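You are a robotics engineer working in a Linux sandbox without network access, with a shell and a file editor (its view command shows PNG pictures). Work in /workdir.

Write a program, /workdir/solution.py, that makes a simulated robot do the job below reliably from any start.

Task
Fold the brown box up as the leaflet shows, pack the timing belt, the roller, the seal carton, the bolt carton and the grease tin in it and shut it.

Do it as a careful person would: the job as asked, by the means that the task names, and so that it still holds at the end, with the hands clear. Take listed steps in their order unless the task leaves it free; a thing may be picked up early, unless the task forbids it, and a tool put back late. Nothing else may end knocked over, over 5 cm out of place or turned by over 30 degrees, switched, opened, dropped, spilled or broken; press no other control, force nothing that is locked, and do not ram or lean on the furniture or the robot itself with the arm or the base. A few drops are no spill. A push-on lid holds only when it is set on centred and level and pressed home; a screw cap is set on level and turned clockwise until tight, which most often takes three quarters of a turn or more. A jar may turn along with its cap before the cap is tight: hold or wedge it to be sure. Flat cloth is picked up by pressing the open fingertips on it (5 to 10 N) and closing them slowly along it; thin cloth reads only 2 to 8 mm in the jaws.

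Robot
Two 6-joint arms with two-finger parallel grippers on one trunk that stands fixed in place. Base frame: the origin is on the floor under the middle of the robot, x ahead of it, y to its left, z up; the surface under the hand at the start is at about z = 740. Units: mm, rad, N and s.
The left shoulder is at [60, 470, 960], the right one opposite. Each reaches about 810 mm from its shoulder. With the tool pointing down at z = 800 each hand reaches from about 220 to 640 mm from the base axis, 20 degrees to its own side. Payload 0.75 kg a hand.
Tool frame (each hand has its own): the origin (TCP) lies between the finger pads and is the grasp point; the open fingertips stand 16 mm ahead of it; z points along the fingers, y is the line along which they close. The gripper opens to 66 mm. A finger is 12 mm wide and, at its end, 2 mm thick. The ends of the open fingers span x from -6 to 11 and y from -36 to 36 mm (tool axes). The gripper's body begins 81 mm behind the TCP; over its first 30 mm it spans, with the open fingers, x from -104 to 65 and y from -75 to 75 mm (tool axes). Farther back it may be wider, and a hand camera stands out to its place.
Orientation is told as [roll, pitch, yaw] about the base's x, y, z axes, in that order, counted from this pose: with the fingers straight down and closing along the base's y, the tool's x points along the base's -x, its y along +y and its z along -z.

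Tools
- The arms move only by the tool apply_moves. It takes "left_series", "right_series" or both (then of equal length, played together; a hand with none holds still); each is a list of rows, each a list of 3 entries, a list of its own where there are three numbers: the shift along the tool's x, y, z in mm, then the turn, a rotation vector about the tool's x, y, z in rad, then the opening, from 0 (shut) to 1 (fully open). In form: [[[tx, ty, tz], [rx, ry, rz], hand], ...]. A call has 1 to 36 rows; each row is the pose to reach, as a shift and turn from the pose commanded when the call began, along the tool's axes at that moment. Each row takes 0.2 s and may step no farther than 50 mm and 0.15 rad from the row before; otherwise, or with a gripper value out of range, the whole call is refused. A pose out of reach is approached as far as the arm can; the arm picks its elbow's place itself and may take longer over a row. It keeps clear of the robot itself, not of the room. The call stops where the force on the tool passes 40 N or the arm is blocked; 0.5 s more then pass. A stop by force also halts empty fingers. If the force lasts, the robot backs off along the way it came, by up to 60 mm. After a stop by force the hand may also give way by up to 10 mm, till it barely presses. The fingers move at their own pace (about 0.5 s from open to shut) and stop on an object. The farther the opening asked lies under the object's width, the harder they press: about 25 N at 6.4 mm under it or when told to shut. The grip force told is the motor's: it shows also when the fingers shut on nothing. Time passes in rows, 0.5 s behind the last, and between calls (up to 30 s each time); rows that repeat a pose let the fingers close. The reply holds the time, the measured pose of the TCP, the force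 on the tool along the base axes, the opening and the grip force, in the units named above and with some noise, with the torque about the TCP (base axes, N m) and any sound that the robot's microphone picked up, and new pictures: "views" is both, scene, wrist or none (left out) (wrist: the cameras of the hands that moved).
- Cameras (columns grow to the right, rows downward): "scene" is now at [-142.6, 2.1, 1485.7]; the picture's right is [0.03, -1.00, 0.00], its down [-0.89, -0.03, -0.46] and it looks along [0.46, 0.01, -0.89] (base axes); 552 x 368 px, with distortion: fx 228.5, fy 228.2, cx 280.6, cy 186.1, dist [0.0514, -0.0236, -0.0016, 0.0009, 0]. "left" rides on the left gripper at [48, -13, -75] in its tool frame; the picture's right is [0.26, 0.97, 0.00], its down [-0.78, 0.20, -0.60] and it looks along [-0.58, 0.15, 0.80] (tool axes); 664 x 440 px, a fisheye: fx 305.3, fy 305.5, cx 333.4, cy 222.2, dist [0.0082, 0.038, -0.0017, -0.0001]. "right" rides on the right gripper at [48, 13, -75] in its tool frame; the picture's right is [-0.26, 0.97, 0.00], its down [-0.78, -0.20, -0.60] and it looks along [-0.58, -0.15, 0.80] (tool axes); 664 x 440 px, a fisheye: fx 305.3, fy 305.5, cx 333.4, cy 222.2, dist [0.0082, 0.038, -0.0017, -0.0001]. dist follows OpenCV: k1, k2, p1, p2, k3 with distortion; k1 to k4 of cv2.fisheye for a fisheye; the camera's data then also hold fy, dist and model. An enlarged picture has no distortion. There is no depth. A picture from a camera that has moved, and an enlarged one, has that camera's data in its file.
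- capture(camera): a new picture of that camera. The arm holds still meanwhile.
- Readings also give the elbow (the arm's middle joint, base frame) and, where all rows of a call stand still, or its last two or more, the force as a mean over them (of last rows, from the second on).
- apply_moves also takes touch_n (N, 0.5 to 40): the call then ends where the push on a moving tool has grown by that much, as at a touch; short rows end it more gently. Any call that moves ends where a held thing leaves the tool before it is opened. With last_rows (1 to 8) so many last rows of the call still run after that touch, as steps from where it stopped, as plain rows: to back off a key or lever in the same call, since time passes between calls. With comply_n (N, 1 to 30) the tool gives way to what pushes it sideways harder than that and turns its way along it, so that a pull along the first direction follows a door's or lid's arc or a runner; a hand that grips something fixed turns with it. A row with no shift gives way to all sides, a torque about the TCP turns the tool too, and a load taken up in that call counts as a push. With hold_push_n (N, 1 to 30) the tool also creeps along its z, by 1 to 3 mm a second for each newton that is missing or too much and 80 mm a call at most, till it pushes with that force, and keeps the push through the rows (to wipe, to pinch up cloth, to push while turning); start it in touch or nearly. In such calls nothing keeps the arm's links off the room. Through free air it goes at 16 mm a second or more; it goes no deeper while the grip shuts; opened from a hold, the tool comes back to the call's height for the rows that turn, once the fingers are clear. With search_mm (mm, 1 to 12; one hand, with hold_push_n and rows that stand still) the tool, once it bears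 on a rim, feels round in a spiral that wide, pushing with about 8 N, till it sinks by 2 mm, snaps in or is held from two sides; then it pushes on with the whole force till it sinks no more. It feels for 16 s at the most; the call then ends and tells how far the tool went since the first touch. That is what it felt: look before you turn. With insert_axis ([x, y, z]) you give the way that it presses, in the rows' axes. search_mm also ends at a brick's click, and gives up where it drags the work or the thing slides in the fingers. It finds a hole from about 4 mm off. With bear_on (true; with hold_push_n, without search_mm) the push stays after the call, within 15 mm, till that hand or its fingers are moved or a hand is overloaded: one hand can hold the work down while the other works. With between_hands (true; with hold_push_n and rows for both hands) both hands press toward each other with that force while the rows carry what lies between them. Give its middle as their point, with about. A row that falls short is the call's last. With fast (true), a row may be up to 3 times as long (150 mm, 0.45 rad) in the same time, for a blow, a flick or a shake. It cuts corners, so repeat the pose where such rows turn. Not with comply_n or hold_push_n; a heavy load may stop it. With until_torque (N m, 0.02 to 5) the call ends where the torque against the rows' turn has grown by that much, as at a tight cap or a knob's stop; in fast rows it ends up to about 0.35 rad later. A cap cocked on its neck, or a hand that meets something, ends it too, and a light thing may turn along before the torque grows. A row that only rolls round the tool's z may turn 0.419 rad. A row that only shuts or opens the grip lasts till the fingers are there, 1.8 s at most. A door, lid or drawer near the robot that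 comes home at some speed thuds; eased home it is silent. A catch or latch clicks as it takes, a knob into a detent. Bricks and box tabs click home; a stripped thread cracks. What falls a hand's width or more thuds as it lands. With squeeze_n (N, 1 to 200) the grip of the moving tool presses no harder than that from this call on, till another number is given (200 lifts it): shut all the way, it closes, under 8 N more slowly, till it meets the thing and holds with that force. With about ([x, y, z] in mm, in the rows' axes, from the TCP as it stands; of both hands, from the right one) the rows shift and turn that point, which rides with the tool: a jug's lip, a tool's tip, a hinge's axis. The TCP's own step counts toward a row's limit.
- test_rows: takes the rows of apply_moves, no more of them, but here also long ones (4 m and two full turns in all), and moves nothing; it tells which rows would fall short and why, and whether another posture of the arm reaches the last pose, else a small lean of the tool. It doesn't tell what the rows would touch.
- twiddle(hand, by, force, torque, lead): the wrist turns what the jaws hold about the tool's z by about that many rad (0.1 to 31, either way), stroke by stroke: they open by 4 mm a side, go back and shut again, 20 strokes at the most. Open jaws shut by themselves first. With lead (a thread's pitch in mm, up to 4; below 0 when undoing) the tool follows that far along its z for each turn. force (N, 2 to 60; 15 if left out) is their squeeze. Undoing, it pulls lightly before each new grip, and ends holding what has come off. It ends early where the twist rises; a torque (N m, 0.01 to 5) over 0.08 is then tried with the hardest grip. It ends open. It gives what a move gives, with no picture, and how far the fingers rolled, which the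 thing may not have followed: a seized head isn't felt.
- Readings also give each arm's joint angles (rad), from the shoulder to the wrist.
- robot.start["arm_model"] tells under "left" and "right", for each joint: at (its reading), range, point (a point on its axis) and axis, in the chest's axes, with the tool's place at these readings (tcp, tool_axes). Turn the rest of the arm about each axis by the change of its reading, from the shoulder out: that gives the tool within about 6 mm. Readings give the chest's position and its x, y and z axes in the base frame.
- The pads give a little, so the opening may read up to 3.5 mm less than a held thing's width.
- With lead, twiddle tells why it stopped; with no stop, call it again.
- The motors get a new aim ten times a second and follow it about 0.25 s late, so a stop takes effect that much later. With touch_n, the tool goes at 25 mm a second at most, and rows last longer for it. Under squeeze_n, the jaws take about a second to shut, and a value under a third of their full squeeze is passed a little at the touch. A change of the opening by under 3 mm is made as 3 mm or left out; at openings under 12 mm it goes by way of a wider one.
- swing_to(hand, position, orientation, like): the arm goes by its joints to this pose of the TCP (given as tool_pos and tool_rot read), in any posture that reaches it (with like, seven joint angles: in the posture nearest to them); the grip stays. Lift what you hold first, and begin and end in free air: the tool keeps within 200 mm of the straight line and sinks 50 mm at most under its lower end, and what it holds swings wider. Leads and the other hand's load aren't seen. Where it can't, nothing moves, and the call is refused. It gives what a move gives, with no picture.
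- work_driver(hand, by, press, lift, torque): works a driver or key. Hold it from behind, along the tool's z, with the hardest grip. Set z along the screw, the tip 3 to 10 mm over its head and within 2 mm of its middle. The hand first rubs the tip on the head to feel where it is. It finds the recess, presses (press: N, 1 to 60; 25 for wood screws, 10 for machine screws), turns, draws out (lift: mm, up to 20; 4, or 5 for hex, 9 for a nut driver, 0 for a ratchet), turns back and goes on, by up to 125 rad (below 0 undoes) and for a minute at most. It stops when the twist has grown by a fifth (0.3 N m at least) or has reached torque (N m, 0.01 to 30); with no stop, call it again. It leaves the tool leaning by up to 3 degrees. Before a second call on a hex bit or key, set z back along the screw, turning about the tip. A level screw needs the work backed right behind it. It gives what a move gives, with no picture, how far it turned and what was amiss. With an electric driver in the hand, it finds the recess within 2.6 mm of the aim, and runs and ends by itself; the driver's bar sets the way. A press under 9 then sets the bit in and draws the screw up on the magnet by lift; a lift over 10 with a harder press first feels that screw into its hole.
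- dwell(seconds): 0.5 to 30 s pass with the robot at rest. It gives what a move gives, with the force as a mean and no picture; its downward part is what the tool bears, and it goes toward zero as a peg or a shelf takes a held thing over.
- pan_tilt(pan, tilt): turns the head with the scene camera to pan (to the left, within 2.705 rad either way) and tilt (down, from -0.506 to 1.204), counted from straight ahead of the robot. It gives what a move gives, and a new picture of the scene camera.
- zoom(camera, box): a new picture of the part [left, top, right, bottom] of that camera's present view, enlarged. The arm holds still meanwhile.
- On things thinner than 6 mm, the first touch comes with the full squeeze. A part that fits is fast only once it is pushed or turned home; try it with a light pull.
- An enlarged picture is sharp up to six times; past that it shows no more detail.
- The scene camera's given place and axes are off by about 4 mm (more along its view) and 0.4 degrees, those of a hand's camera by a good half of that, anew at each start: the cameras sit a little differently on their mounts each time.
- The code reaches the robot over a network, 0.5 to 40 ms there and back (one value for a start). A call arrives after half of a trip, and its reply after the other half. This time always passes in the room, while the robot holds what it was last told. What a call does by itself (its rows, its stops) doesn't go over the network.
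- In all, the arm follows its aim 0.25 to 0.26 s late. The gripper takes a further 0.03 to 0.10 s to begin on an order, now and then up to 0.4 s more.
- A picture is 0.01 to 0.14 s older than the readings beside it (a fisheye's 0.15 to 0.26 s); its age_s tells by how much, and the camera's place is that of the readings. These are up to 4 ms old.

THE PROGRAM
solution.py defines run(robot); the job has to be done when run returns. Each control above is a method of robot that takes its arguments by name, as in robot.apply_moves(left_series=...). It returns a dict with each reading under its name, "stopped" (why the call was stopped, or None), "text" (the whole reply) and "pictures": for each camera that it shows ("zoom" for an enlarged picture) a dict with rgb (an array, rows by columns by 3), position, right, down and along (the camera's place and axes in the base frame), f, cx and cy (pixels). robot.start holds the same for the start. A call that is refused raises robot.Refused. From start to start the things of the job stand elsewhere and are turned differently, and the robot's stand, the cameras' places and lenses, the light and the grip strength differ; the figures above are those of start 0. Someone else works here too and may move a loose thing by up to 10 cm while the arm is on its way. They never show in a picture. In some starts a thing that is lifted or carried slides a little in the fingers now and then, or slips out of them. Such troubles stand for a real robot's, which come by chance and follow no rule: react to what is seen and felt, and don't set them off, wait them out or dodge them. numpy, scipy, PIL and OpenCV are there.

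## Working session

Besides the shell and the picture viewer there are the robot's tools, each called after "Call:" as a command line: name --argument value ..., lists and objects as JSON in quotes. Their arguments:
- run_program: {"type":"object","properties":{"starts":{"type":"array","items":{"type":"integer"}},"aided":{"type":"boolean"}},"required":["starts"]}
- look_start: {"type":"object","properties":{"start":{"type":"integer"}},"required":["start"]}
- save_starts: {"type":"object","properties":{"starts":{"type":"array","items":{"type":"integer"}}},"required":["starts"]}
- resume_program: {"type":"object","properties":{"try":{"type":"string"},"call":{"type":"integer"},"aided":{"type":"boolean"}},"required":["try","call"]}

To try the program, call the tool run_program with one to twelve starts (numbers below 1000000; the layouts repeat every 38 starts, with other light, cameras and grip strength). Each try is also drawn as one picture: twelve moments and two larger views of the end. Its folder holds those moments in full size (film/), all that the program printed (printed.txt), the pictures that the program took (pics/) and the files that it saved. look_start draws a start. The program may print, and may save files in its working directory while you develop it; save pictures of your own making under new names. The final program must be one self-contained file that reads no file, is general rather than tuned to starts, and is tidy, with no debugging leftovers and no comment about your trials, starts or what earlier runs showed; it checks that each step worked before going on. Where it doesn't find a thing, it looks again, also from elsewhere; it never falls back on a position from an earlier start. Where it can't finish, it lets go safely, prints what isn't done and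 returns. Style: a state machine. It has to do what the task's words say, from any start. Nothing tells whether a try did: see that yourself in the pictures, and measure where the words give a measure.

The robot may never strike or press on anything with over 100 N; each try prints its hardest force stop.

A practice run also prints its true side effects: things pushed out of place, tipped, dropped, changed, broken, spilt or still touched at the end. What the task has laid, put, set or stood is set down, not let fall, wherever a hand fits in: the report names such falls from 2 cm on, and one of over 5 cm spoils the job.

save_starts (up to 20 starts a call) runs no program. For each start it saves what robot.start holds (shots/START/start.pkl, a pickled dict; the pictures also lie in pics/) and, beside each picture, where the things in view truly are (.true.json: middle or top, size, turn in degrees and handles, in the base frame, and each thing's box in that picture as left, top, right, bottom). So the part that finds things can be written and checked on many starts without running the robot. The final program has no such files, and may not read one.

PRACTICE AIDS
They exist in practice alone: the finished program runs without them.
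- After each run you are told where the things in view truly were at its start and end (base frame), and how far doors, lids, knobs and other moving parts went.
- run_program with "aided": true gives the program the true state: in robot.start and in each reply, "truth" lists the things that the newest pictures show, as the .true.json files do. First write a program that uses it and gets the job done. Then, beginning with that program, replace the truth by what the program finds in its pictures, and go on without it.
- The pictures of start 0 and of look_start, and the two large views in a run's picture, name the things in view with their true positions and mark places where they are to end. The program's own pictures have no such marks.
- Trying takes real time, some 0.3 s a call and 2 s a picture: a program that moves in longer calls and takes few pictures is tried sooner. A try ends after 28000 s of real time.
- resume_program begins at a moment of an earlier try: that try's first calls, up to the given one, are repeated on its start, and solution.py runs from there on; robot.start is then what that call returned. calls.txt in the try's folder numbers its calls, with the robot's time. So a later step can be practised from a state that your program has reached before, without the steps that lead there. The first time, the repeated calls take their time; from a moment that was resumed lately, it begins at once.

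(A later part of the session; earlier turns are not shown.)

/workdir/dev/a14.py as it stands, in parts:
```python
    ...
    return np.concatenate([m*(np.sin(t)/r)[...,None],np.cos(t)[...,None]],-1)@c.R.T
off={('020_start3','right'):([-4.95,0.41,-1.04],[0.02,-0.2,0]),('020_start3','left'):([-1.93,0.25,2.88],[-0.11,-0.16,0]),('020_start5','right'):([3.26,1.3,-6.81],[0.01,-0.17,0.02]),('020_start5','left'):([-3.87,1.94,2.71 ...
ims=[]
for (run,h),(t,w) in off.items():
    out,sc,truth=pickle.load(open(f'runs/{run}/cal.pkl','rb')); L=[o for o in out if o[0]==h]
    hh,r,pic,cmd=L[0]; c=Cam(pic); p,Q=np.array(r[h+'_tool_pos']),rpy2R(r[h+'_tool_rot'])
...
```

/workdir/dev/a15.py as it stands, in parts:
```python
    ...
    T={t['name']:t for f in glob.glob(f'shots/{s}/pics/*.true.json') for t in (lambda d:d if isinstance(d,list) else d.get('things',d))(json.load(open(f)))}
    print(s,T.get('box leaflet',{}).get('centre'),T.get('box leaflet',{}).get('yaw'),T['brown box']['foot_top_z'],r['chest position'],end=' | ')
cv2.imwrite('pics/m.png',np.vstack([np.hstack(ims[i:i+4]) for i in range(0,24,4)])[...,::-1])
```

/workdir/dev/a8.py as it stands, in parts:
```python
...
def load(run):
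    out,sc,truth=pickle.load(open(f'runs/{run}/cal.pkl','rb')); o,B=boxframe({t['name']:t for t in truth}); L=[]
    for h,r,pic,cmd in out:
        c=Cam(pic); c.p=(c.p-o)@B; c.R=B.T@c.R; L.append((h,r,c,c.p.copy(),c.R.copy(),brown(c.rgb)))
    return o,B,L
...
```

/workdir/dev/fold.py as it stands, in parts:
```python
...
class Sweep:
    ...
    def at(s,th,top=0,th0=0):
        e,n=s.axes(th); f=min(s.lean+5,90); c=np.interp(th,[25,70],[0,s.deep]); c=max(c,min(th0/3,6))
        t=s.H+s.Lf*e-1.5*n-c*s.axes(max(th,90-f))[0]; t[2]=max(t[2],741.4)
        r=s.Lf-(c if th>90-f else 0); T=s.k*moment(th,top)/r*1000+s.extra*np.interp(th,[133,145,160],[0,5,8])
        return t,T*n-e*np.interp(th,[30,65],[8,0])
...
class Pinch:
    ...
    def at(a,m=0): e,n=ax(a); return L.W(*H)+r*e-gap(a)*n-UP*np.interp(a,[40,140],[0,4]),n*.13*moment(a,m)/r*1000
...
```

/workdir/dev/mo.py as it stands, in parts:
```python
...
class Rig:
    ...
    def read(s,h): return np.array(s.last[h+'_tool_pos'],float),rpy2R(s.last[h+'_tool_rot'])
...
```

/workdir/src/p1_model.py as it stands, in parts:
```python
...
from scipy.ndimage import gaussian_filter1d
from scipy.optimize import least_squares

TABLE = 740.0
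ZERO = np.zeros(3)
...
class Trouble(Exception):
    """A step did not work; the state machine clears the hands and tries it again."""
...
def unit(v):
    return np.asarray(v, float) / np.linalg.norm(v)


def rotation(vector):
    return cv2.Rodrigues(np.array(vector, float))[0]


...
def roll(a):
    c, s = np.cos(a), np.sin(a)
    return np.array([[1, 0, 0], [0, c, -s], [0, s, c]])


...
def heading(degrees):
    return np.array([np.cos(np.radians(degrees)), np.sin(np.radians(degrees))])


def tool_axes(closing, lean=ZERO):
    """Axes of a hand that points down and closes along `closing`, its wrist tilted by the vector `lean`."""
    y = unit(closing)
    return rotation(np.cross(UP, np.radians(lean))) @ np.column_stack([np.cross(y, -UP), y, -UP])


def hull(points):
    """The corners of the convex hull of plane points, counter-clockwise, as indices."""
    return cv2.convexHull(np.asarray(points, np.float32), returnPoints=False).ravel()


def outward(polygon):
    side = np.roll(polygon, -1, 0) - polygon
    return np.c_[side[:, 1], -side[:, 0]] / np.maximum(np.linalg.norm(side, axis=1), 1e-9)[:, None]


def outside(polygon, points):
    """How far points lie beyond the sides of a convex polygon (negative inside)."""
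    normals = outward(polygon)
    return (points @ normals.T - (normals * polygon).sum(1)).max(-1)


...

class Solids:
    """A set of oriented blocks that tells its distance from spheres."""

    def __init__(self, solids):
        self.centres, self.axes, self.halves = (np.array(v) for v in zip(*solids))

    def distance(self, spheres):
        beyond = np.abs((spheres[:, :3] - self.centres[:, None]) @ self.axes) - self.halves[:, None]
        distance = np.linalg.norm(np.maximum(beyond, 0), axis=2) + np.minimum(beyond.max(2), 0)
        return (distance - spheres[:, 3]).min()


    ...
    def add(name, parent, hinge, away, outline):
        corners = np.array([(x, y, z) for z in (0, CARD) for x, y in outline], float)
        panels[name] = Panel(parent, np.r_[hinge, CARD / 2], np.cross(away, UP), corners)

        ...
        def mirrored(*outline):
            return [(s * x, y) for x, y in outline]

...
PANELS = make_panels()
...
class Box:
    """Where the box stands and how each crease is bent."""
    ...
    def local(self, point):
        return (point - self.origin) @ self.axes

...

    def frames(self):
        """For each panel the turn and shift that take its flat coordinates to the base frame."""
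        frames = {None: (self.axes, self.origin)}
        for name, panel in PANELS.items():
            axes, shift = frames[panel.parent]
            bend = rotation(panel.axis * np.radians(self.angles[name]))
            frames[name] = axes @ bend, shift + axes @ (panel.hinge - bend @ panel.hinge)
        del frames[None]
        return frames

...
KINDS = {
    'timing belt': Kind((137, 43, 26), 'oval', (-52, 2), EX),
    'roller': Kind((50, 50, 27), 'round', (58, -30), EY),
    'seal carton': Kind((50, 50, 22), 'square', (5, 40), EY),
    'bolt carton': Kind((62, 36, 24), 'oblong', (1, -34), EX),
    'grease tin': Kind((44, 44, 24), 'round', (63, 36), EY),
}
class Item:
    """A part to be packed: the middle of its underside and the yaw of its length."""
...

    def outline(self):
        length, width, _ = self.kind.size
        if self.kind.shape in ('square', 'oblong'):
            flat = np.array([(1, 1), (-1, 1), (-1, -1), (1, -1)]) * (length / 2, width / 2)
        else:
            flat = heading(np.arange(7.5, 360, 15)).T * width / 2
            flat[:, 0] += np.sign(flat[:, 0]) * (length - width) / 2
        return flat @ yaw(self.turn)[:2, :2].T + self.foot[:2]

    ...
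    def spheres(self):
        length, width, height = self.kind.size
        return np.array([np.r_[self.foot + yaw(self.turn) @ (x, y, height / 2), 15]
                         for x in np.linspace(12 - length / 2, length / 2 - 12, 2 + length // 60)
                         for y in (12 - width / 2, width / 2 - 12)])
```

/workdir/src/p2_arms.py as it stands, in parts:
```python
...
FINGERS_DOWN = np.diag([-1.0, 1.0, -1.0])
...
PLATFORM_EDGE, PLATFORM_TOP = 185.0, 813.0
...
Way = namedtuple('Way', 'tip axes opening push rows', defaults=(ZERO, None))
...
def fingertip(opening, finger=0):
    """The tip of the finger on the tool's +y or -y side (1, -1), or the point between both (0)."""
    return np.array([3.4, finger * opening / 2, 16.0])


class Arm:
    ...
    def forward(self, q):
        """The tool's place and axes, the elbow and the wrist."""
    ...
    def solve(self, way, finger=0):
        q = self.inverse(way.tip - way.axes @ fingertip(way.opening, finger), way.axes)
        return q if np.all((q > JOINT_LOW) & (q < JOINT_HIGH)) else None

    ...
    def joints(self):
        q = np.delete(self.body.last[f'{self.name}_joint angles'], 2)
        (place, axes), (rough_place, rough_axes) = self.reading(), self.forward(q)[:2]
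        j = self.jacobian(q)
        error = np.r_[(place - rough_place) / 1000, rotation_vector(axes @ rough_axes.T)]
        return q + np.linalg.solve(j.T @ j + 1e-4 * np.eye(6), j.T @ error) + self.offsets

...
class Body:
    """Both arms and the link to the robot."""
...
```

View /workdir/pics/m.png

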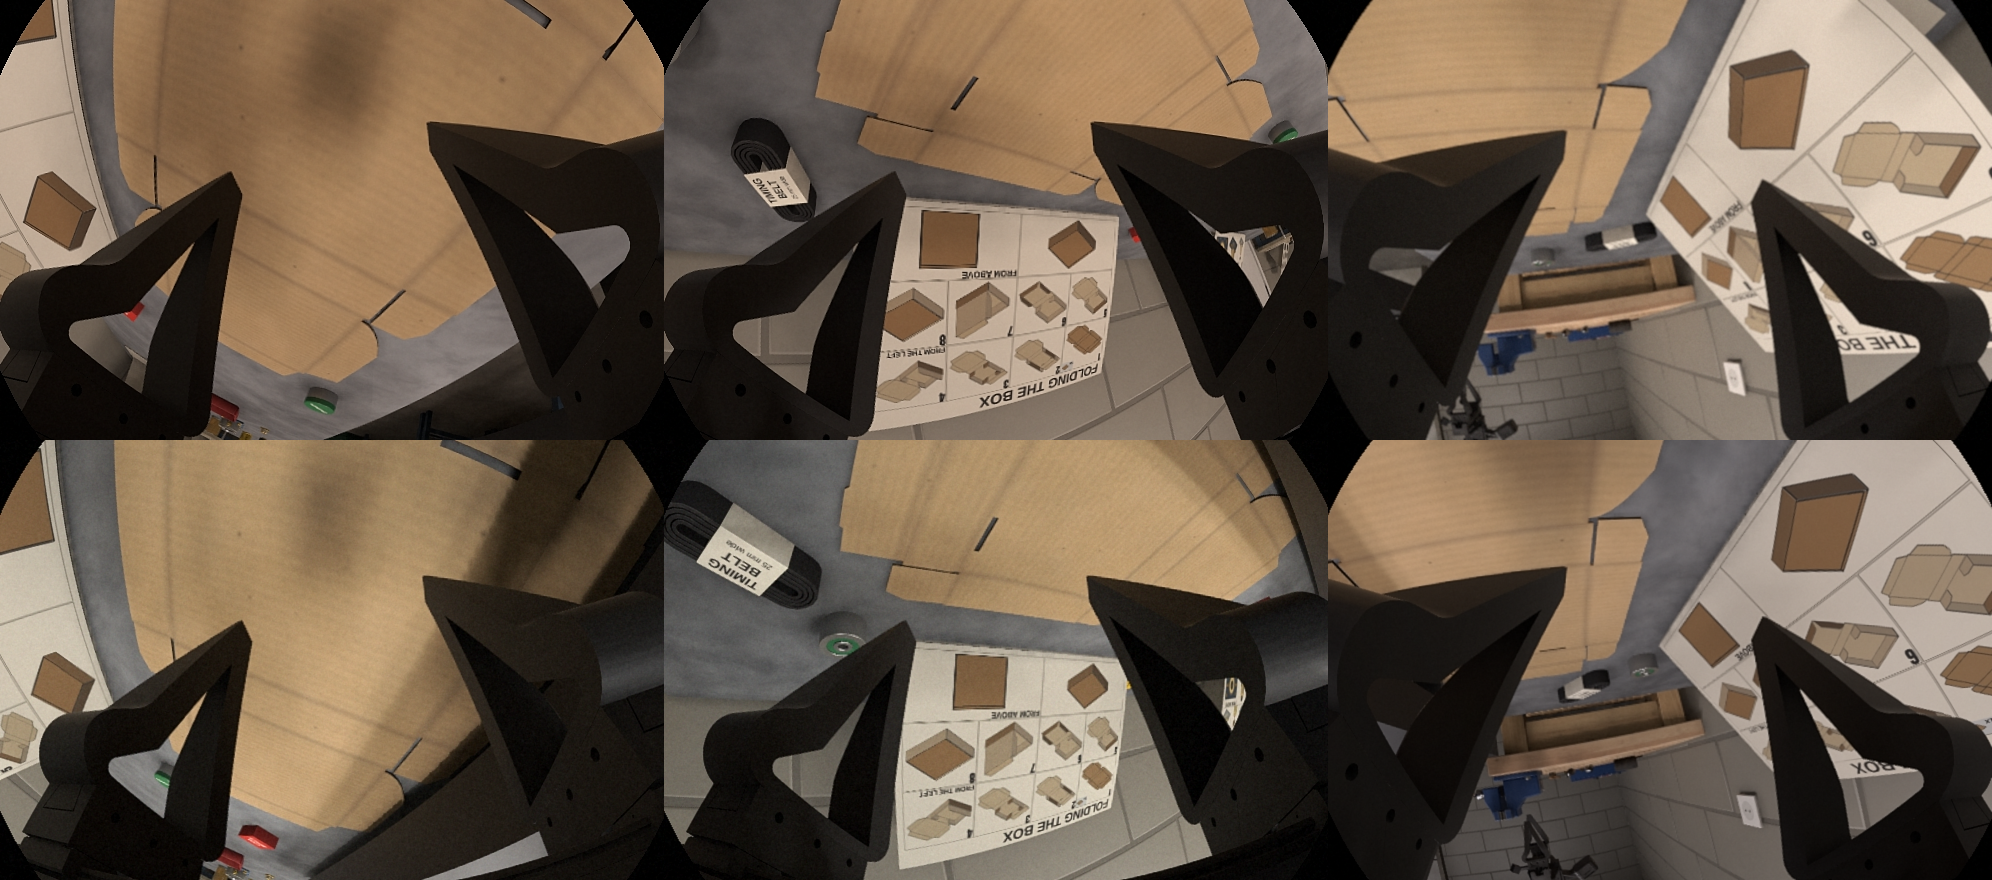

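```bash
cd /workdir; python3 - <<'E'
s=open('src/p1_model.py').read()
s=s.replace("from scipy.optimize import least_squares\n","")
s=s.replace('''def hull(points):''','''def grid(low, high, step):
    """Points on the table, x by y."""
    x, y = np.meshgrid(np.arange(low[0], high[0], step), np.arange(low[1], high[1], step), indexing='ij')
    return np.dstack([x, y, np.full(x.shape, TABLE)])


def hull(points):''')
s=s.replace('''class Solids:''','''def estimate(residuals, spread, tolerance, start):
    """Parameters that bring the residuals toward zero, outliers aside; `spread` is how large each may be."""
    x = np.array(start, float)
    for _ in range(3):
        now = residuals(x)
        slope = np.column_stack([(residuals(x + step / 1000) - now) * 1000 for step in np.diag(spread)])
        weighted = slope.T * 0.2 / (tolerance ** 2 + now ** 2)
        x -= spread * np.linalg.solve(weighted @ slope + np.eye(len(x)), weighted @ now + x / spread)
    return x


def climb(score, start, steps):
    """The nearest peak of a score, by trial steps that are halved twice."""
    x, best = np.array(start, float), score(start)
    for size in (1, 0.5, 0.25):
        for _ in range(12):
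            trials = [x + sign * size * step for step in np.diag(steps) if step.any() for sign in (1, -1)]
            scores = [score(trial) for trial in trials]
            if max(scores) <= best:
                break
            x, best = trials[np.argmax(scores)], max(scores)
    return x


class Solids:''')
s=s.replace('''    def frames(self):
        """For each''','''    def changed(self, by=ZERO, angles=()):
        return Box(*(self.place + by), {**self.angles, **dict(angles)})

    def frames(self):
        """For each''')
s=s.replace('''    def outline(self):
        length, width, _ = self.kind.size
''','''    def outline(self, inset=0):
        length, width = np.array(self.kind.size[:2]) - 2 * inset
''')
open('src/p1_model.py','w').write(s)
E
cat > src/p3_vision.py <<'E'
# ------------------------------------------------------------------------------------------- pictures

# Where the open fingers stand in the right hand's picture, in rad from its middle; the left one is mirrored.
OWN_FINGERS = ([(-0.35, -0.22), (-0.25, -0.11), (-0.36, 0.8), (-1.2, 0.8), (-1.2, 0.09), (-0.79, 0.08)],
               [(0.26, -0.38), (1.2, -0.35), (1.2, 0.8), (0.73, 0.8), (0.26, -0.22)])

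Edges = namedtuple('Edges', 'panels flat normals pixels')


def tints(colours):
    """Lightness, and red over blue and red over green as shares of it. The table reads 1, 0, 0."""
    red, green, blue = np.moveaxis(colours, -1, 0)
    light = (red + green + blue) / 3 + 0.01
    return light, (red - blue) / light, (red - green) / light


def is_card(light, warm, red):
    return (light > 0.4) & (warm > 0.22) & (warm < 0.95) & (red > 0.15 * warm) & (red < 0.7 * warm)


def is_table(light, warm, red):
    return (light > 0.55) & (light < 1.5) & (abs(warm) < 0.13) & (abs(red) < 0.1)


def is_paper(light, warm, red):
    return (light > 1.35) & (abs(warm) < 0.25) & (abs(red) < 0.12)


def is_belt(light, warm, red):
    return (light < 0.5) | is_paper(light, warm, red)


def is_green(light, warm, red):
    return (light > 0.3) & (red < -0.13) & (red < warm - 0.02)


def is_red(light, warm, red):
    return (light > 0.3) & (red > 0.5) & (red > 0.75 * warm)


def is_yellow(light, warm, red):
    return (light > 0.5) & (warm - 2 * red > 0.35) & (warm > 0.5) & (red > -0.15)


# The part of each item that is told by its colour: how far inside its outline, and from which height up.
Mark = namedtuple('Mark', 'test inset bottom')
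MARKS = {
    'timing belt': Mark(is_belt, 0, 0),
    'roller': Mark(is_green, 7.5, 26),
    'seal carton': Mark(is_red, 0, 0),
    'bolt carton': Mark(is_yellow, 0, 0),
    'grease tin': Mark(is_green, 0, 16),
}


class View:
    """A picture with its camera, in colours relative to the table's. `arm` is the one that carries the camera."""

    def __init__(self, picture, errors, arms, arm=None):
        self.arm, self.name = arm, arm.name if arm else 'scene'
        self.focal = np.array([picture['f'], picture.get('fy', picture['f'])])
        self.centre, self.lens = np.array([picture['cx'], picture['cy']]), picture.get('dist', np.zeros(5))
        u, _, v = np.linalg.svd(np.column_stack([picture['right'], picture['down'], picture['along']]))
        self.given = np.array(picture['position'], float), u @ v
        if arm:
            self.joints = arm.joints() - arm.offsets
            place, axes = arm.forward(self.joints)[:2]
            self.given = (self.given[0] - place) @ axes, axes.T @ self.given[1]
        self.correct(errors)
        self.free = self.unhidden(picture['rgb'].shape[:2], [other for other in arms if other is not arm])
        self.colours = cv2.GaussianBlur(picture['rgb'].astype(np.float32), (0, 0), 0.6)
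        self.colours /= self.table_colour()

    def correct(self, errors):
        """Place the camera. The errors are its shift and turn, and for a hand's camera the joints' zero errors."""
        self.place, self.axes = self.given[0] + errors[:3], rotation(errors[3:6]) @ self.given[1]
        if self.arm:
            place, axes = self.arm.forward(self.joints + errors[6:])[:2]
            self.place, self.axes = place + axes @ self.place, axes @ self.axes

    def pixels(self, points):
        seen, k = (points - self.place) @ self.axes, self.lens
        if self.arm:
            radius = np.hypot(seen[..., :1], seen[..., 1:2]) + 1e-9
            angle = np.arctan2(radius, seen[..., 2:])
            flat = seen[..., :2] / radius * angle * np.polyval([*k[::-1], 1], angle ** 2)
        else:
            flat = seen[..., :2] / np.maximum(seen[..., 2:], 1)
            flat = flat * np.polyval([k[4], k[1], k[0], 1], np.minimum((flat ** 2).sum(-1, keepdims=True), 3))
        return flat * self.focal + self.centre

    def flatten(self, points):
        """Where the rays through these points meet the table."""
        rays = points - self.place
        return self.place[:2] + rays[..., :2] * (TABLE - self.place[2]) / np.minimum(rays[..., 2:], -10)

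    def unhidden(self, shape, arms):
        free = np.ones(shape, np.float32)
        if self.arm:
            free[:] = 0
            cv2.circle(free, tuple(self.centre.astype(int).tolist()), int(1.05 * self.focal[0]), 1, -1)
            for finger in OWN_FINGERS:
                cv2.fillPoly(free, [np.int32(finger * self.focal * (self.arm.sign, 1) + self.centre)], 0)
        ring = heading(np.arange(0, 360, 36)).T
        for *centre, radius in np.vstack([arm.spheres() for arm in arms]):
            ray = unit(centre - self.place)
            if ray @ self.axes[:, 2] > 0.3:
                across = unit(np.cross(ray, self.axes[:, 0]))
                limb = centre + (radius + 5) * ring @ [across, np.cross(ray, across)]
                cv2.fillConvexPoly(free, np.int32(self.pixels(limb)), 0)
        return free

    def sample(self, pixels):
        """The colours at these pixels, and whether nothing of the robot covers them."""
        colours, free = (cv2.remap(layer, pixels.astype(np.float32), None, cv2.INTER_LINEAR)
                         for layer in (self.colours, self.free))
        return colours, free > 0.99

    def shows(self, ground):
        """Whether points on the table are in front of the robot's platform and not seen too flatly."""
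        edge = self.flatten(np.array([PLATFORM_EDGE + 8, 0, PLATFORM_TOP]))[0]
        reach = np.linalg.norm(ground[..., :2] - self.place[:2], axis=-1)
        return (ground[..., 0] > edge) & (reach < 2.2 * (self.place[2] - TABLE))

    def table_colour(self):
        ground = grid((230, -480), (800, 560), 6)
        colours, free = self.sample(self.pixels(ground))
        colours = colours[free & self.shows(ground) & (colours.sum(-1) > 150)]
        if len(colours) < 50:
            raise Trouble(f'the {self.name} camera sees too little of the table')
        warm = tints(colours)[1]
        return np.percentile(colours[warm < np.percentile(warm, 10) + 0.07], 45, axis=0)

    # ---- the box's outline

    def rim(self, box):
        """Points on the box's silhouette: their panels, their flat coordinates, their shadows, the way out."""
        rows, polygons = [], []
        for index, (panel, corners) in enumerate(zip(PANELS.values(), box.corners())):
            ring = hull(self.flatten(corners))
            polygons.append(self.flatten(corners[ring]))
            for a, b, out in zip(ring, np.roll(ring, -1), outward(polygons[-1])):
                length = np.linalg.norm(corners[b] - corners[a])
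                share = np.arange(3, length - 2.5, 4)[:, None] / length
                rows.append(np.hstack([share * 0 + index, panel.corners[a] + share * (panel.corners[b] - panel.corners[a]),
                                       self.flatten(corners[a] + share * (corners[b] - corners[a])), share * 0 + out]))
        rows = np.vstack(rows)
        for polygon, gap in product(polygons, (1, 5)):
            rows = rows[outside(polygon, rows[:, 4:6] + gap * rows[:, 6:]) > 0]
        rows = rows[self.shows(rows[:, 4:6])]
        return rows[:, 0].astype(int), rows[:, 1:4], rows[:, 4:6], rows[:, 6:]

    def edges(self, box, reach):
        """Where the card ends in the picture, within `reach` pixels of where it is expected to."""
        panels, flat, shadows, out = self.rim(box)
        if not len(panels):
            return Edges(panels, flat, shadows, shadows)
        here, along, beyond = (self.pixels(np.c_[shadows + step, np.full(len(out), TABLE)])
                               for step in (0, out[:, ::-1] * (1, -1), out))
        normals = (along - here)[:, ::-1] * (1, -1) / np.linalg.norm(along - here, axis=1)[:, None]
        normals *= np.sign((normals * (beyond - here)).sum(1))[:, None]
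        steps, each = np.arange(-reach - 3, reach + 3.1, 0.5), np.arange(len(here))
        colours, free = self.sample(here[:, None] + normals[:, None] * steps[:, None])
        fall = -gaussian_filter1d(colours[..., 0] - colours[..., 2], 1.5, axis=1, order=1)
        peak = 6 + np.argmax((fall * np.roll(free, 6, 1) * np.roll(free, -6, 1))[:, 6:-6], axis=1)
        before, top, after = (fall[each, peak + k] for k in (-1, 0, 1))
        shift = (before - after) / (2 * (before - 2 * top + after) - 1e-9)
        light, warm, _ = tints(colours[each, peak + 6])
        good = (free[each, peak - 6] & free[each, peak + 6] & is_card(*tints(colours[each, peak - 6]))
                & (warm < 0.2) & (light > 0.45) & (abs(shift) < 1))
        found = here + normals * (steps[peak] + shift / 2)[:, None]
        return Edges(panels[good], flat[good], normals[good], found[good])


def misfit(box, views, edges):
    """How many pixels the model's edges lie from the ones that were found."""
    axes, shifts = (np.array(part) for part in zip(*box.frames().values()))
    return np.concatenate([
        ((view.pixels(np.einsum('nij,nj->ni', axes[e.panels], e.flat) + shifts[e.panels]) - e.pixels) * e.normals).sum(1)
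        for view, e in zip(views, edges)])


class Patch:
    """A piece of the table as one view shows it: +1 where a colour is, -1 where it is not, 0 where hidden."""

    def __init__(self, view, low, high, step, test):
        self.view, self.step, self.ground = view, step, grid(low, high, step)
        colours, free = view.sample(view.pixels(self.ground))
        tint = tints(colours)
        self.marked = test(*tint)
        self.known = free & view.shows(self.ground) & (self.marked | (tint[0] > 0.4))
        self.marked &= self.known
        self.votes = self.vote()

    def vote(self):
        return cv2.GaussianBlur(np.float32(2 * self.marked - 1) * self.known, (0, 0), 1.2) * self.step ** 2

    def cover(self, bodies):
        cover = np.zeros(self.known.shape, np.uint8)
        for corners in bodies:
            cells = (self.view.flatten(corners) - self.ground[0, 0, :2])[:, ::-1] / self.step
            cv2.fillConvexPoly(cover, cv2.convexHull(np.int32(cells * 16)), 1, shift=4)
        return cover

    def score(self, bodies):
        return self.votes[self.cover(bodies) > 0].sum()

    def agreement(self, bodies):
        """The share of the bodies' outline and of the colour near it that is common to both, and the share in view."""
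        cover = self.cover(bodies)
        near = cv2.dilate(cover, np.ones((1 + 2 * round(12 / self.step),) * 2, np.uint8)) > 0
        seen = (cover > 0) & self.known
        return (seen & self.marked).sum() / max(1, (seen | near & self.marked).sum()), seen.sum() / max(1, cover.sum())

    def blobs(self, smallest):
        """Masks of the coloured regions of at least this area, with their print and holes filled."""
        closed = cv2.morphologyEx(np.uint8(self.marked), cv2.MORPH_CLOSE, np.ones((1 + 2 * round(3 / self.step),) * 2))
        for contour in cv2.findContours(closed, cv2.RETR_EXTERNAL, cv2.CHAIN_APPROX_SIMPLE)[0]:
            if cv2.contourArea(cv2.convexHull(contour)) * self.step ** 2 > smallest:
                yield cv2.fillConvexPoly(np.zeros_like(closed), cv2.convexHull(contour), 1) > 0


def box_patch(view, box, margin, step):
    shadows = view.flatten(np.vstack(box.corners()))
    return Patch(view, np.maximum(shadows.min(0) - margin, (150, -700)), np.minimum(shadows.max(0) + margin, 900),
                 step, is_card)


def search_box(view, box):
    """The place where the box, bent as it is, best fits the card in a wide view."""
    patch, best = box_patch(view, box, 320, 4), []
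    for turn in np.radians(np.arange(-48, 49, 4)):
        turned = box.changed((0, 0, turn - box.place[2]))
        cover = patch.cover(turned.corners())
        shape = 1.5 * np.float32(cover) - 0.5 * cv2.dilate(cover, np.ones((9, 9)))
        anchor = np.int32((box.place[:2] - patch.ground[0, 0, :2]) / 4)
        scores = cv2.filter2D(patch.votes, -1, shape, anchor=tuple(anchor[::-1].tolist()), borderType=cv2.BORDER_CONSTANT)
        cell = np.unravel_index(scores.argmax(), scores.shape)
        best.append((scores.max(), turned.changed(np.r_[(cell - anchor) * 4, 0])))
    return max(best, key=lambda entry: entry[0])[1]


def fit_box(views, box, loose, fixed=()):
    """The box as the views show it and how well it agrees with them. The `loose` creases may be far off."""
    patches, expected = [box_patch(view, box, 70, 2) for view in views], box.angles

    def score(trial):
        corners = trial.corners()
        return (sum(patch.score(corners) for patch in patches)
                - 0.05 * sum((trial.angles[name] - expected[name]) ** 2 for name in loose))

    for _ in range(2):
        for name in loose:
            angles = np.arange(-48 if 'ear' in name else 0, 113, 4)
            box = max((box.changed(angles={name: angle}) for angle in angles), key=score)
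        box = box.changed(climb(lambda by: score(box.changed(by)), ZERO, (4, 4, 0.02)))
    names = [name for name in PANELS if name not in ('floor', 'far tab', 'near tab', *fixed)]
    spread = np.r_[5, 5, 0.02, [8 if name in loose else 1.5 for name in names]]

    def varied(x):
        return box.changed(x[:3], {name: box.angles[name] + by for name, by in zip(names, x[3:])})

    change = np.zeros(len(spread))
    for reach in (8, 5, 3):
        edges = [view.edges(varied(change), reach) for view in views]
        change = estimate(lambda x: misfit(varied(x), views, edges), spread, reach / 4, change)
    box = varied(change)
    return box, patches[0].agreement(box.corners())[0]


def fit_cameras(views, box):
    """The errors of all cameras and joints that make these views of the flat blank agree, and the blank's place."""
    hand = [2] * 3 + [0.004] * 3 + [0.01, 0.01, 0.01, 0.03, 0.03, 0.1]
    spread = np.r_[15, 15, 0.02, [4] * 3, [0.007] * 3, hand, hand]

    def apply(x):
        errors = {'scene': x[3:9], 'left': x[9:21], 'right': x[21:]}
        for view in views:
            view.correct(errors[view.name])
        return box.changed(x[:3]), errors

    change = np.zeros(len(spread))
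    for reach in (40, 28, 18, 11, 7, 4, 3):
        edges = [view.edges(apply(change)[0], reach if view.arm else min(reach, 8)) for view in views]
        change = estimate(lambda x: misfit(apply(x)[0], views, edges), spread, reach / 3, change)
    box, errors = apply(change)
    for name in errors:
        good = sum((abs(misfit(box, [view], [e])) < 1.5).sum() for view, e in zip(views, edges) if view.name == name)
        if good < (100 if name == 'scene' else 400):
            raise Trouble(f'the {name} camera\'s pictures of the blank do not fit together')
    return box, errors


def mark_corners(item):
    mark = MARKS[item.name]
    return np.array([(x, y, item.foot[2] + z) for z in (mark.bottom, item.kind.size[2])
                     for x, y in item.outline(mark.inset)])


def find_item(view, name, low, high):
    """The item of this name within a part of the table, or None."""
    kind, mark, found = KINDS[name], MARKS[name], []
    wide = Patch(view, np.subtract(low, 60), np.add(high, 60), 2, mark.test)
    area = (kind.size[0] - 2 * mark.inset) * (kind.size[1] - 2 * mark.inset)
    for blob in wide.blobs(0.4 * area):
        if blob.sum() * 4 > 4 * area:
            continue
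        middle = wide.ground[blob].mean(0)
        foot = middle + (view.place - middle) * (mark.bottom + kind.size[2]) / 2 / (view.place[2] - TABLE)
        patch = Patch(view, middle[:2] - 0.9 * kind.size[0] - 10, middle[:2] + 0.9 * kind.size[0] + 10, 1, mark.test)
        shape = max(patch.blobs(0), key=np.sum, default=None)
        if shape is None or (shape & patch.marked).sum() < 0.55 * (shape & patch.known).sum():
            continue
        patch.marked, patch.known = shape, patch.known | shape
        patch.votes = patch.vote()

        def placed(x):
            return Item(name, (x[0], x[1], TABLE), x[2])

        def score(x):
            return patch.score([mark_corners(placed(x))])

        turning = kind.shape != 'round'
        start = max((np.r_[foot[:2], turn] for turn in np.radians(np.arange(0, 180 if turning else 1, 6))), key=score)
        item = placed(climb(score, start, (2, 2, 0.04 * turning)))
        common, in_view = patch.agreement([mark_corners(item)])
        if common > 0.72 and in_view > 0.6:
            found.append((common, item))
    return max(found, key=lambda entry: entry[0])[1] if found else None


def find_leaflet(view):
    """The leaflet's foot line: its x and the y of its middle."""
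    patch = Patch(view, (400, -450), (800, 450), 2, is_paper)
    patch.marked = cv2.morphologyEx(np.uint8(patch.marked), cv2.MORPH_OPEN, np.ones((3, 3))) > 0
    blob = max(patch.blobs(20000), key=np.sum, default=None)
    if blob is None:
        raise Trouble('the leaflet is not in view')
    points = patch.ground[blob]
    foot = np.percentile(points[:, 0], 1) - 2
    ends = points[abs(points[:, 0] - foot - 20) < 4, 1]
    return np.array([foot, (ends.min() + ends.max()) / 2])


E
cat > dev/v1.py <<'E'
import pickle,glob,time,sys
exec(''.join(open(f'/workdir/src/{f}').read()+'\n\n' for f in ('p1_model.py','p2_arms.py','p3_vision.py')))
np.set_printoptions(precision=2,suppress=True,linewidth=200)
poses=np.load('/workdir/dev/poses.npy')
class Fake:
    def __init__(s,r): s.start=r
def body_at(r): return Body(Fake(r))
def parked(r):
    b=body_at(r)
    for a in b.arms: a.row=a.row._replace(joints=a.solve(Way(np.array([270,-a.sign*560,1010.]),FINGERS_DOWN,66)))
    return b
E
cat > dev/b2.py <<'E'
exec(open('/workdir/dev/v1.py').read())
for f in sorted(glob.glob('runs/070*/sv.pkl')):
    st=int(f.split('start')[1].split('/')[0]); o,t0,t1=pickle.load(open(f,'rb')); T={t['name']:t for t in t0}
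    b=parked(pickle.load(open(f'shots/{st}/start.pkl','rb'))); t=time.time()
    V=[View(p,np.zeros(6),b.arms) for p in o]
    box=search_box(V[0],Box(400,-80,0)); p0=box.place; box,q=fit_box([V[2]],box,(),PANELS)
    print(st,'box',p0-poses[st],box.place-poses[st],q,'leaf',find_leaflet(V[0]),find_leaflet(V[2]),time.time()-t)
    for n in KINDS:
        print('   ',n,end=' ')
        for v in V:
            it=find_item(v,n,(220,-620),(820,620))
            print(None if it is None else np.r_[it.foot[:2]-T[n]['centre'][:2],(np.degrees(it.turn)-T[n]['yaw']+45)%90-45].round(),end=' ')
        print()
    print(time.time()-t)
E
python3 dev/b2.py
```

```text
10 box [ 7.21 -3.28  0.02] [ 3.02 -2.57  0.  ] 0.985527184679727 leaf [ 576. -123.] [ 574. -123.] 0.273242712020874
    timing belt [4. 3. 1.] None [3. 3. 1.] [4. 1. 1.] 
    roller [ 6.  1. 18.] None [ 5.  1. 18.] [ 5.  1. 18.] 
    seal carton [ 3. -3.  0.] [ 1. -3.  2.] [ 1. -3.  2.] None 
    bolt carton [ 5. -4.  0.] [ 2. -5.  0.] [ 2. -5.  0.] None 
    grease tin [ 1. -3. 43.] [-1. -2. 43.] [-1. -2. 43.] None 
1.0423333644866943
13 box [5.73 7.16 0.01] [6.37 5.33 0.01] 0.9889420123400732 leaf [632.  -2.] [630.  -3.] 0.2557373046875
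    timing belt [12.  7.  1.] None [10.  7.  1.] [10.  7.  0.] 
    roller [11.  7. 18.] None [ 9.  7. 18.] [ 9.  7. 18.] 
    seal carton [2. 3. 0.] [0. 2. 0.] [1. 3. 3.] None 
    bolt carton [3. 6. 6.] [-0.  4.  3.] None None 
    grease tin [ 2.  7. 44.] [ 1.  6. 44.] [ 1.  7. 44.] None 
1.056544542312622
19 box [12.04  4.22 -0.02] [10.63  2.66 -0.  ] 0.9827157079646017 leaf [578. -78.] [576. -79.] 0.25649380683898926
    timing belt [13. -0. -1.] None [10.  2.  0.] [ 9.  2. -0.] 
    roller [10.  1. 18.] None None [ 8.  2. 18.] 
    seal carton [14.  8. -1.] [12.  7.  1.] [12.  7.  0.] None 
    bolt carton [18.  6.  6.] [15.  5.  1.] [15.  5.  1.] None 
    grease tin [13.  6. 26.] [12.  5. 26.] [12.  5. 26.] None 
1.0566184520721436
23 box [ 7.78 13.35  0.  ] [ 4.41 15.13  0.  ] 0.9855255872814996 leaf [674.  66.] [674.  64.] 0.25221753120422363
    timing belt [ 6. 11.  1.] [-289.  709.   15.] [ 5. 11. -0.] [ 4. 11. -0.] 
    roller None None [  5.  12. -31.] [  5.  12. -31.] 
    seal carton [ 6. 23. -0.] [ 3. 21. -0.] None None 
    bolt carton [13. 24. -9.] [10. 20. -3.] [11. 20. -5.] None 
    grease tin [11. 22. 34.] [ 8. 20. 34.] [ 9. 21. 34.] None 
1.112877607345581
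25 box [ 5.87  0.9  -0.02] [ 6.64  0.7  -0.  ] 0.9866026423303443 leaf [ 624. -146.] [ 624. -147.] 0.24897241592407227
    timing belt [ 7. -3.  1.] None [ 6. -4. -0.] [ 6. -4. -0.] 
    roller [  5.  -3. -35.] None [  4.  -2. -35.] [  4.  -3. -35.] 
    seal carton [14.  2.  0.] [10.  1.  0.] [11.  1. -1.] None 
    bolt carton [12.  3.  2.] [9. 2. 1.] [9. 2. 1.] None 
    grease tin [ 7.  1. 24.] [ 7.  2. 24.] [ 7.  2. 24.] None 
0.8929636478424072
5 box [-3.73 -2.02 -0.02] [-5.98 -1.55  0.  ] 0.9964756786935585 leaf [528. -29.] [526. -31.] 0.24983000755310059
    timing belt [-5. -2. -0.] None [-6. -2. -0.] [-5. -2. -0.] 
    roller [-5. -0.  3.] None [-6. -0.  3.] [-6. -0.  3.] 
    seal carton [-4. -0. -1.] [-6. -1. -0.] [-6. -1. -1.] None 
    bolt carton [-5.  1. -4.] [-7. -1. -2.] [-6. -1. -2.] None 
    grease tin [-6. -1. -6.] [-7. -1. -6.] [-7. -1. -6.] None 
1.0583407878875732
```

```bash
cd /workdir; cat > dev/b3.py <<'E'
exec(open('/workdir/dev/v1.py').read())
for run,st in (('020_start3',3),('020_start5',5)):
    out,sc,truth=pickle.load(open(f'runs/{run}/cal.pkl','rb'))
    b=parked(out[0][1]); S=View(sc[0],np.zeros(6),b.arms); box,q=fit_box([S],search_box(S,Box(400,-80,0)),(),PANELS); print(box.place-poses[st],q)
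    V=[]
    for h,r,pic,cmd in out:
        b=body_at(r); V.append(View(pic,np.zeros(12),b.arms,getattr(b,h)))
    for sel in (range(28),list(range(8))+list(range(14,22)),list(range(6,14))+list(range(20,28))):
        t=time.time(); bx,E=fit_cameras([S]+[V[i] for i in sel],box)
        print('box',(bx.place-poses[st])*[1,1,57.3],'t',time.time()-t)
        for k,e in E.items(): print('  ',k,e[:3],np.degrees(e[3:]))
        for v in V: v.correct(E[v.name])
        ed=[v.edges(bx,4) for v in V]; print([ (len(e.flat),round(float(np.median(abs(misfit(bx,[v],[e])))),1)) for v,e in zip(V,ed)])
E
python3 dev/b3.py
```

```text
[1.26 0.5  0.  ] 0.9865300146412884
box [1.78 3.85 0.36] t 3.43268084526062
   scene [-3.7   0.41  3.05] [ 0.08 -0.1   0.18]
   left [-1.39 -0.02  2.25] [-0.16 -0.28  0.   -0.24 -0.1   0.27 -0.7   0.16  0.4 ]
   right [-5.24 -0.03  0.28] [-0.04 -0.08 -0.01 -0.14  0.01 -0.24  1.3  -1.08  4.08]
[(87, 0.2), (97, 0.2), (77, 0.4), (98, 0.1), (70, 0.2), (136, 0.2), (123, 0.3), (150, 0.2), (148, 0.2), (193, 0.3), (77, 0.2), (73, 0.6), (97, 0.3), (86, 0.3), (98, 0.1), (83, 0.3), (43, 0.3), (46, 0.1), (84, 0.2), (78, 0.2), (74, 0.1), (88, 0.1), (53, 0.5), (94, 0.1), (187, 0.2), (67, 0.1), (54, 0.3), (36, 0.2)]
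box [1.39 3.32 0.4 ] t 1.9182260036468506
   scene [-3.95  0.23  3.13] [ 0.05 -0.09  0.19]
   left [-1.42 -0.45  1.23] [-0.14 -0.21  0.01 -0.23  0.01  0.17 -0.64  0.18  0.43]
   right [-4.88  0.21  0.31] [-0.03 -0.15 -0.01 -0.16 -0.08 -0.13  1.28 -1.05  4.01]
[(88, 0.2), (97, 0.3), (77, 0.2), (98, 0.1), (70, 0.2), (137, 0.1), (124, 0.3), (150, 0.2), (148, 0.3), (194, 0.4), (78, 0.2), (74, 0.9), (97, 0.3), (86, 0.3), (99, 0.1), (84, 0.2), (44, 0.2), (46, 0.1), (85, 0.1), (81, 0.2), (74, 0.2), (89, 0.1), (52, 0.8), (95, 0.6), (188, 0.3), (67, 0.3), (56, 0.8), (36, 0.3)]
box [2.74 3.86 0.27] t 1.9243881702423096
   scene [-3.1   0.46  2.84] [ 0.11 -0.12  0.13]
   left [-1.8   0.75  2.2 ] [-0.04 -0.22 -0.   -0.28 -0.01  0.11 -0.75  0.17  0.27]
   right [-5.59 -0.59 -0.03] [-0.01  0.02 -0.   -0.17  0.13 -0.4   1.33 -1.19  4.07]
[(87, 0.9), (97, 0.3), (78, 0.5), (98, 0.6), (71, 0.1), (136, 0.8), (124, 0.2), (151, 0.1), (149, 0.2), (194, 0.1), (78, 0.1), (74, 0.4), (97, 0.2), (86, 0.3), (101, 0.2), (82, 0.8), (44, 0.7), (45, 0.1), (84, 0.3), (79, 0.6), (75, 0.2), (88, 0.2), (53, 0.4), (96, 0.1), (188, 0.2), (67, 0.2), (55, 0.2), (36, 0.2)]
[-5.29 -1.28  0.  ] 0.993005540166205
box [-4.52  3.05  0.24] t 3.2217087745666504
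   scene [ 0.33  1.2  -0.31] [ 0.14 -0.03  0.14]
   left [-3.51  1.26  1.72] [ 0.02  0.11 -0.    0.06 -0.03 -0.01 -1.01  2.51  0.27]
   right [ 2.57  0.98 -6.13] [ 0.08 -0.05  0.   -0.74 -0.44  0.47  3.54  0.09  3.38]
[(53, 0.2), (98, 0.2), (106, 0.2), (98, 0.1), (60, 0.3), (101, 0.2), (67, 0.2), (78, 0.3), (90, 0.2), (89, 0.2), (76, 0.3), (104, 0.2), (104, 0.2), (86, 0.2), (40, 0.5), (86, 0.4), (45, 0.2), (68, 0.2), (87, 0.2), (33, 0.2), (70, 0.3), (87, 0.4), (39, 0.3), (95, 0.2), (42, 0.2), (79, 0.2), (95, 0.2), (0, nan)]
box [-4.81  3.53  0.28] t 1.8709981441497803
   scene [ 0.19  1.36 -0.23] [ 0.14 -0.01  0.17]
   left [-2.35  1.14  1.45] [ 0.08 -0.03 -0.01  0.01 -0.03  0.02 -1.04  2.54  0.22]
   right [ 2.73  1.   -5.92] [ 0.1  -0.08  0.   -0.66 -0.44  0.46  3.5   0.1   3.4 ]
[(53, 0.2), (98, 0.3), (107, 0.2), (98, 0.1), (60, 0.3), (101, 0.2), (68, 0.2), (76, 0.3), (90, 0.4), (89, 0.2), (76, 0.5), (106, 0.3), (104, 0.4), (86, 0.1), (42, 0.6), (87, 0.4), (46, 0.2), (69, 0.1), (87, 0.3), (34, 0.2), (71, 0.3), (88, 0.3), (39, 0.7), (95, 0.7), (42, 0.2), (79, 0.2), (96, 0.5), (0, nan)]
box [-4.32  3.55  0.26] t 1.912360668182373
   scene [ 0.37  1.35 -0.33] [ 0.14 -0.03  0.17]
   left [-3.21  1.28  1.49] [ 0.01  0.07 -0.    0.02 -0.06  0.02 -0.95  2.52  0.24]
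   right [ 2.25  0.89 -5.55] [ 0.09  0.03  0.   -0.72 -0.5   0.44  3.55  0.09  3.38]
[(53, 0.3), (98, 0.2), (107, 0.4), (98, 0.3), (60, 0.7), (101, 0.2), (67, 0.2), (78, 0.1), (90, 0.2), (89, 0.2), (76, 0.2), (104, 0.1), (104, 0.2), (86, 0.2), (41, 0.4), (86, 0.8), (45, 0.6), (68, 0.1), (88, 0.2), (33, 0.2), (70, 0.2), (87, 0.3), (39, 0.3), (96, 0.1), (42, 0.3), (79, 0.3), (95, 0.2), (0, nan)]
numpy/_core/fromnumeric.py:3860: RuntimeWarning: Mean of empty slice.
  return _methods._mean(a, axis=axis, dtype=dtype,
numpy/_core/_methods.py:144: RuntimeWarning: invalid value encountered in scalar divide
  ret = ret.dtype.type(ret / rcount)
```

```bash
cd /workdir; cat > dev/b4.py <<'E'
exec(open('/workdir/dev/v1.py').read())
import warnings; warnings.simplefilter('ignore')
for run,st in (('020_start3',3),('020_start5',5)):
    out,sc,truth=pickle.load(open(f'runs/{run}/cal.pkl','rb'))
    b=parked(out[0][1]); S=View(sc[0],np.zeros(6),b.arms); box,q=fit_box([S],search_box(S,Box(400,-80,0)),(),PANELS)
    V=[]
    for h,r,pic,cmd in out:
        b=body_at(r); V.append(View(pic,np.zeros(12),b.arms,getattr(b,h)))
    src=open('src/p3_vision.py').read(); src=src[src.index('def fit_cameras'):src.index('def mark_corners')]
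    exec(src.replace('def fit_cameras','def fit_true').replace('15, 15, 0.02','.1,.1,.0005'))
    tb,E0=fit_true([S]+V,Box(*poses[st]))
    for k,e in E0.items(): print('  ',k,e[:3],np.degrees(e[3:]))
    for sel in (range(28),list(range(8))+list(range(14,22)),list(range(6,14))+list(range(20,28))):
        bx,E=fit_cameras([S]+[V[i] for i in sel],box)
        for a in b.arms:
            R=[]
            for X,Y in ((-140,-50),(140,-50),(0,-190)) if a.name=='right' else ((-100,90),(100,90),(-130,270),(130,270)):
                q=a.solve(Way(tb.at(X,Y,0),tool_axes(EY),0))-E0[a.name][6:]
                p,Q=a.forward(q+E[a.name][6:])[:2]; R.append((bx.local(p+Q@fingertip(0))-(X,Y,0)).round(1))
            print(a.name,*R)
E
python3 dev/b4.py
```

```text
   scene [-4.5  -0.4   3.26] [ 0.07 -0.06 -0.09]
   left [-2.09  0.34  3.08] [-0.1  -0.12  0.    0.13 -0.1   0.1  -0.69  0.13  0.38]
   right [-4.82  0.4  -0.88] [ 0.03 -0.22 -0.01 -0.36 -0.28  0.34  1.42 -1.03  4.12]Traceback (most recent call last):
  File "/workdir/dev/b4.py", line 18, in <module>
    q=a.solve(Way(tb.at(X,Y,0),tool_axes(EY),0))-E0[a.name][6:]
      ~~~~~~~~~~~~~~~~~~~~~~~~~~~~~~~~~~~~~~~~~~^~~~~~~~~~~~~~~
TypeError: unsupported operand type(s) for -: 'NoneType' and 'float'
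```

```bash
cd /workdir; sed -i 's/q=a.solve(Way(tb.at(X,Y,0),tool_axes(EY),0))-E0/q=a.inverse(tb.at(X,Y,16),tool_axes(EY))-E0/; s/-(X,Y,0)).round/-(X-3.4,Y,0)).round/' dev/b4.py; python3 dev/b4.py
```

```text
   scene [-4.5  -0.4   3.26] [ 0.07 -0.06 -0.09]
   left [-2.09  0.34  3.08] [-0.1  -0.12  0.    0.13 -0.1   0.1  -0.69  0.13  0.38]
   right [-4.82  0.4  -0.88] [ 0.03 -0.22 -0.01 -0.36 -0.28  0.34  1.42 -1.03  4.12]
left [ 0.9 -0.4 -0.7] [-56.   39.5  -0.4] [ 0.4 -0.5 -0.5] [-11.1   3.4  -0.8]
right [-1.4  0.2 -0. ] [-41.3 -33.5   0.3] [-0.7 -1.1 -0. ]
left [ 1.2 -0.1 -1.3] [-55.9  39.9  -1.1] [ 1.1 -0.2 -0.9] [-10.8   3.7  -1.4]
right [-1.1  0.2  0.2] [-41.  -33.4   0.6] [-0.8 -1.   0.2]
left [ 0.6 -0.8 -0.8] [-56.7  39.9  -0.6] [-0.1 -1.  -0.6] [-12.2   4.   -0.9]
right [-1.6  0.7 -0.4] [-41.6 -33.3  -0.2] [-0.4 -0.6 -0.4]
   scene [ 2.    0.24 -1.07] [ 0.1  -0.2  -0.04]
   left [-4.72  1.68  2.89] [-0.    0.43 -0.   -0.08  0.14 -0.58 -1.15  2.4  -0.03]
   right [ 2.86  1.16 -6.24] [ 0.04 -0.04  0.01 -1.43 -0.3   0.3   3.39  0.13  3.11]
left [ 2.2  0.3 -1. ] [ 0.6 -0.8 -1.1] [ 3.1  1.4 -0.6] [ 1.7 -2.3 -0.9]
right [ 0.1 -1.6  0.3] [-0.   1.2  0.5] [ 1.  -0.1  0.3]
left [ 3.   0.4 -1.1] [ 1.4 -0.8 -1.3] [ 3.8  1.5 -0.7] [ 2.3 -2.2 -1.1]
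right [ 0.  -1.8  0.4] [-0.1  1.1  0.6] [ 1.  -0.2  0.4]
left [ 2.1  0.  -0.9] [ 0.5 -1.2 -1. ] [ 3.   1.2 -0.5] [ 1.5 -2.7 -0.8]
right [-0.1 -1.6  0.7] [-0.1  1.1  1.1] [ 1.  -0.2  0.7]
```

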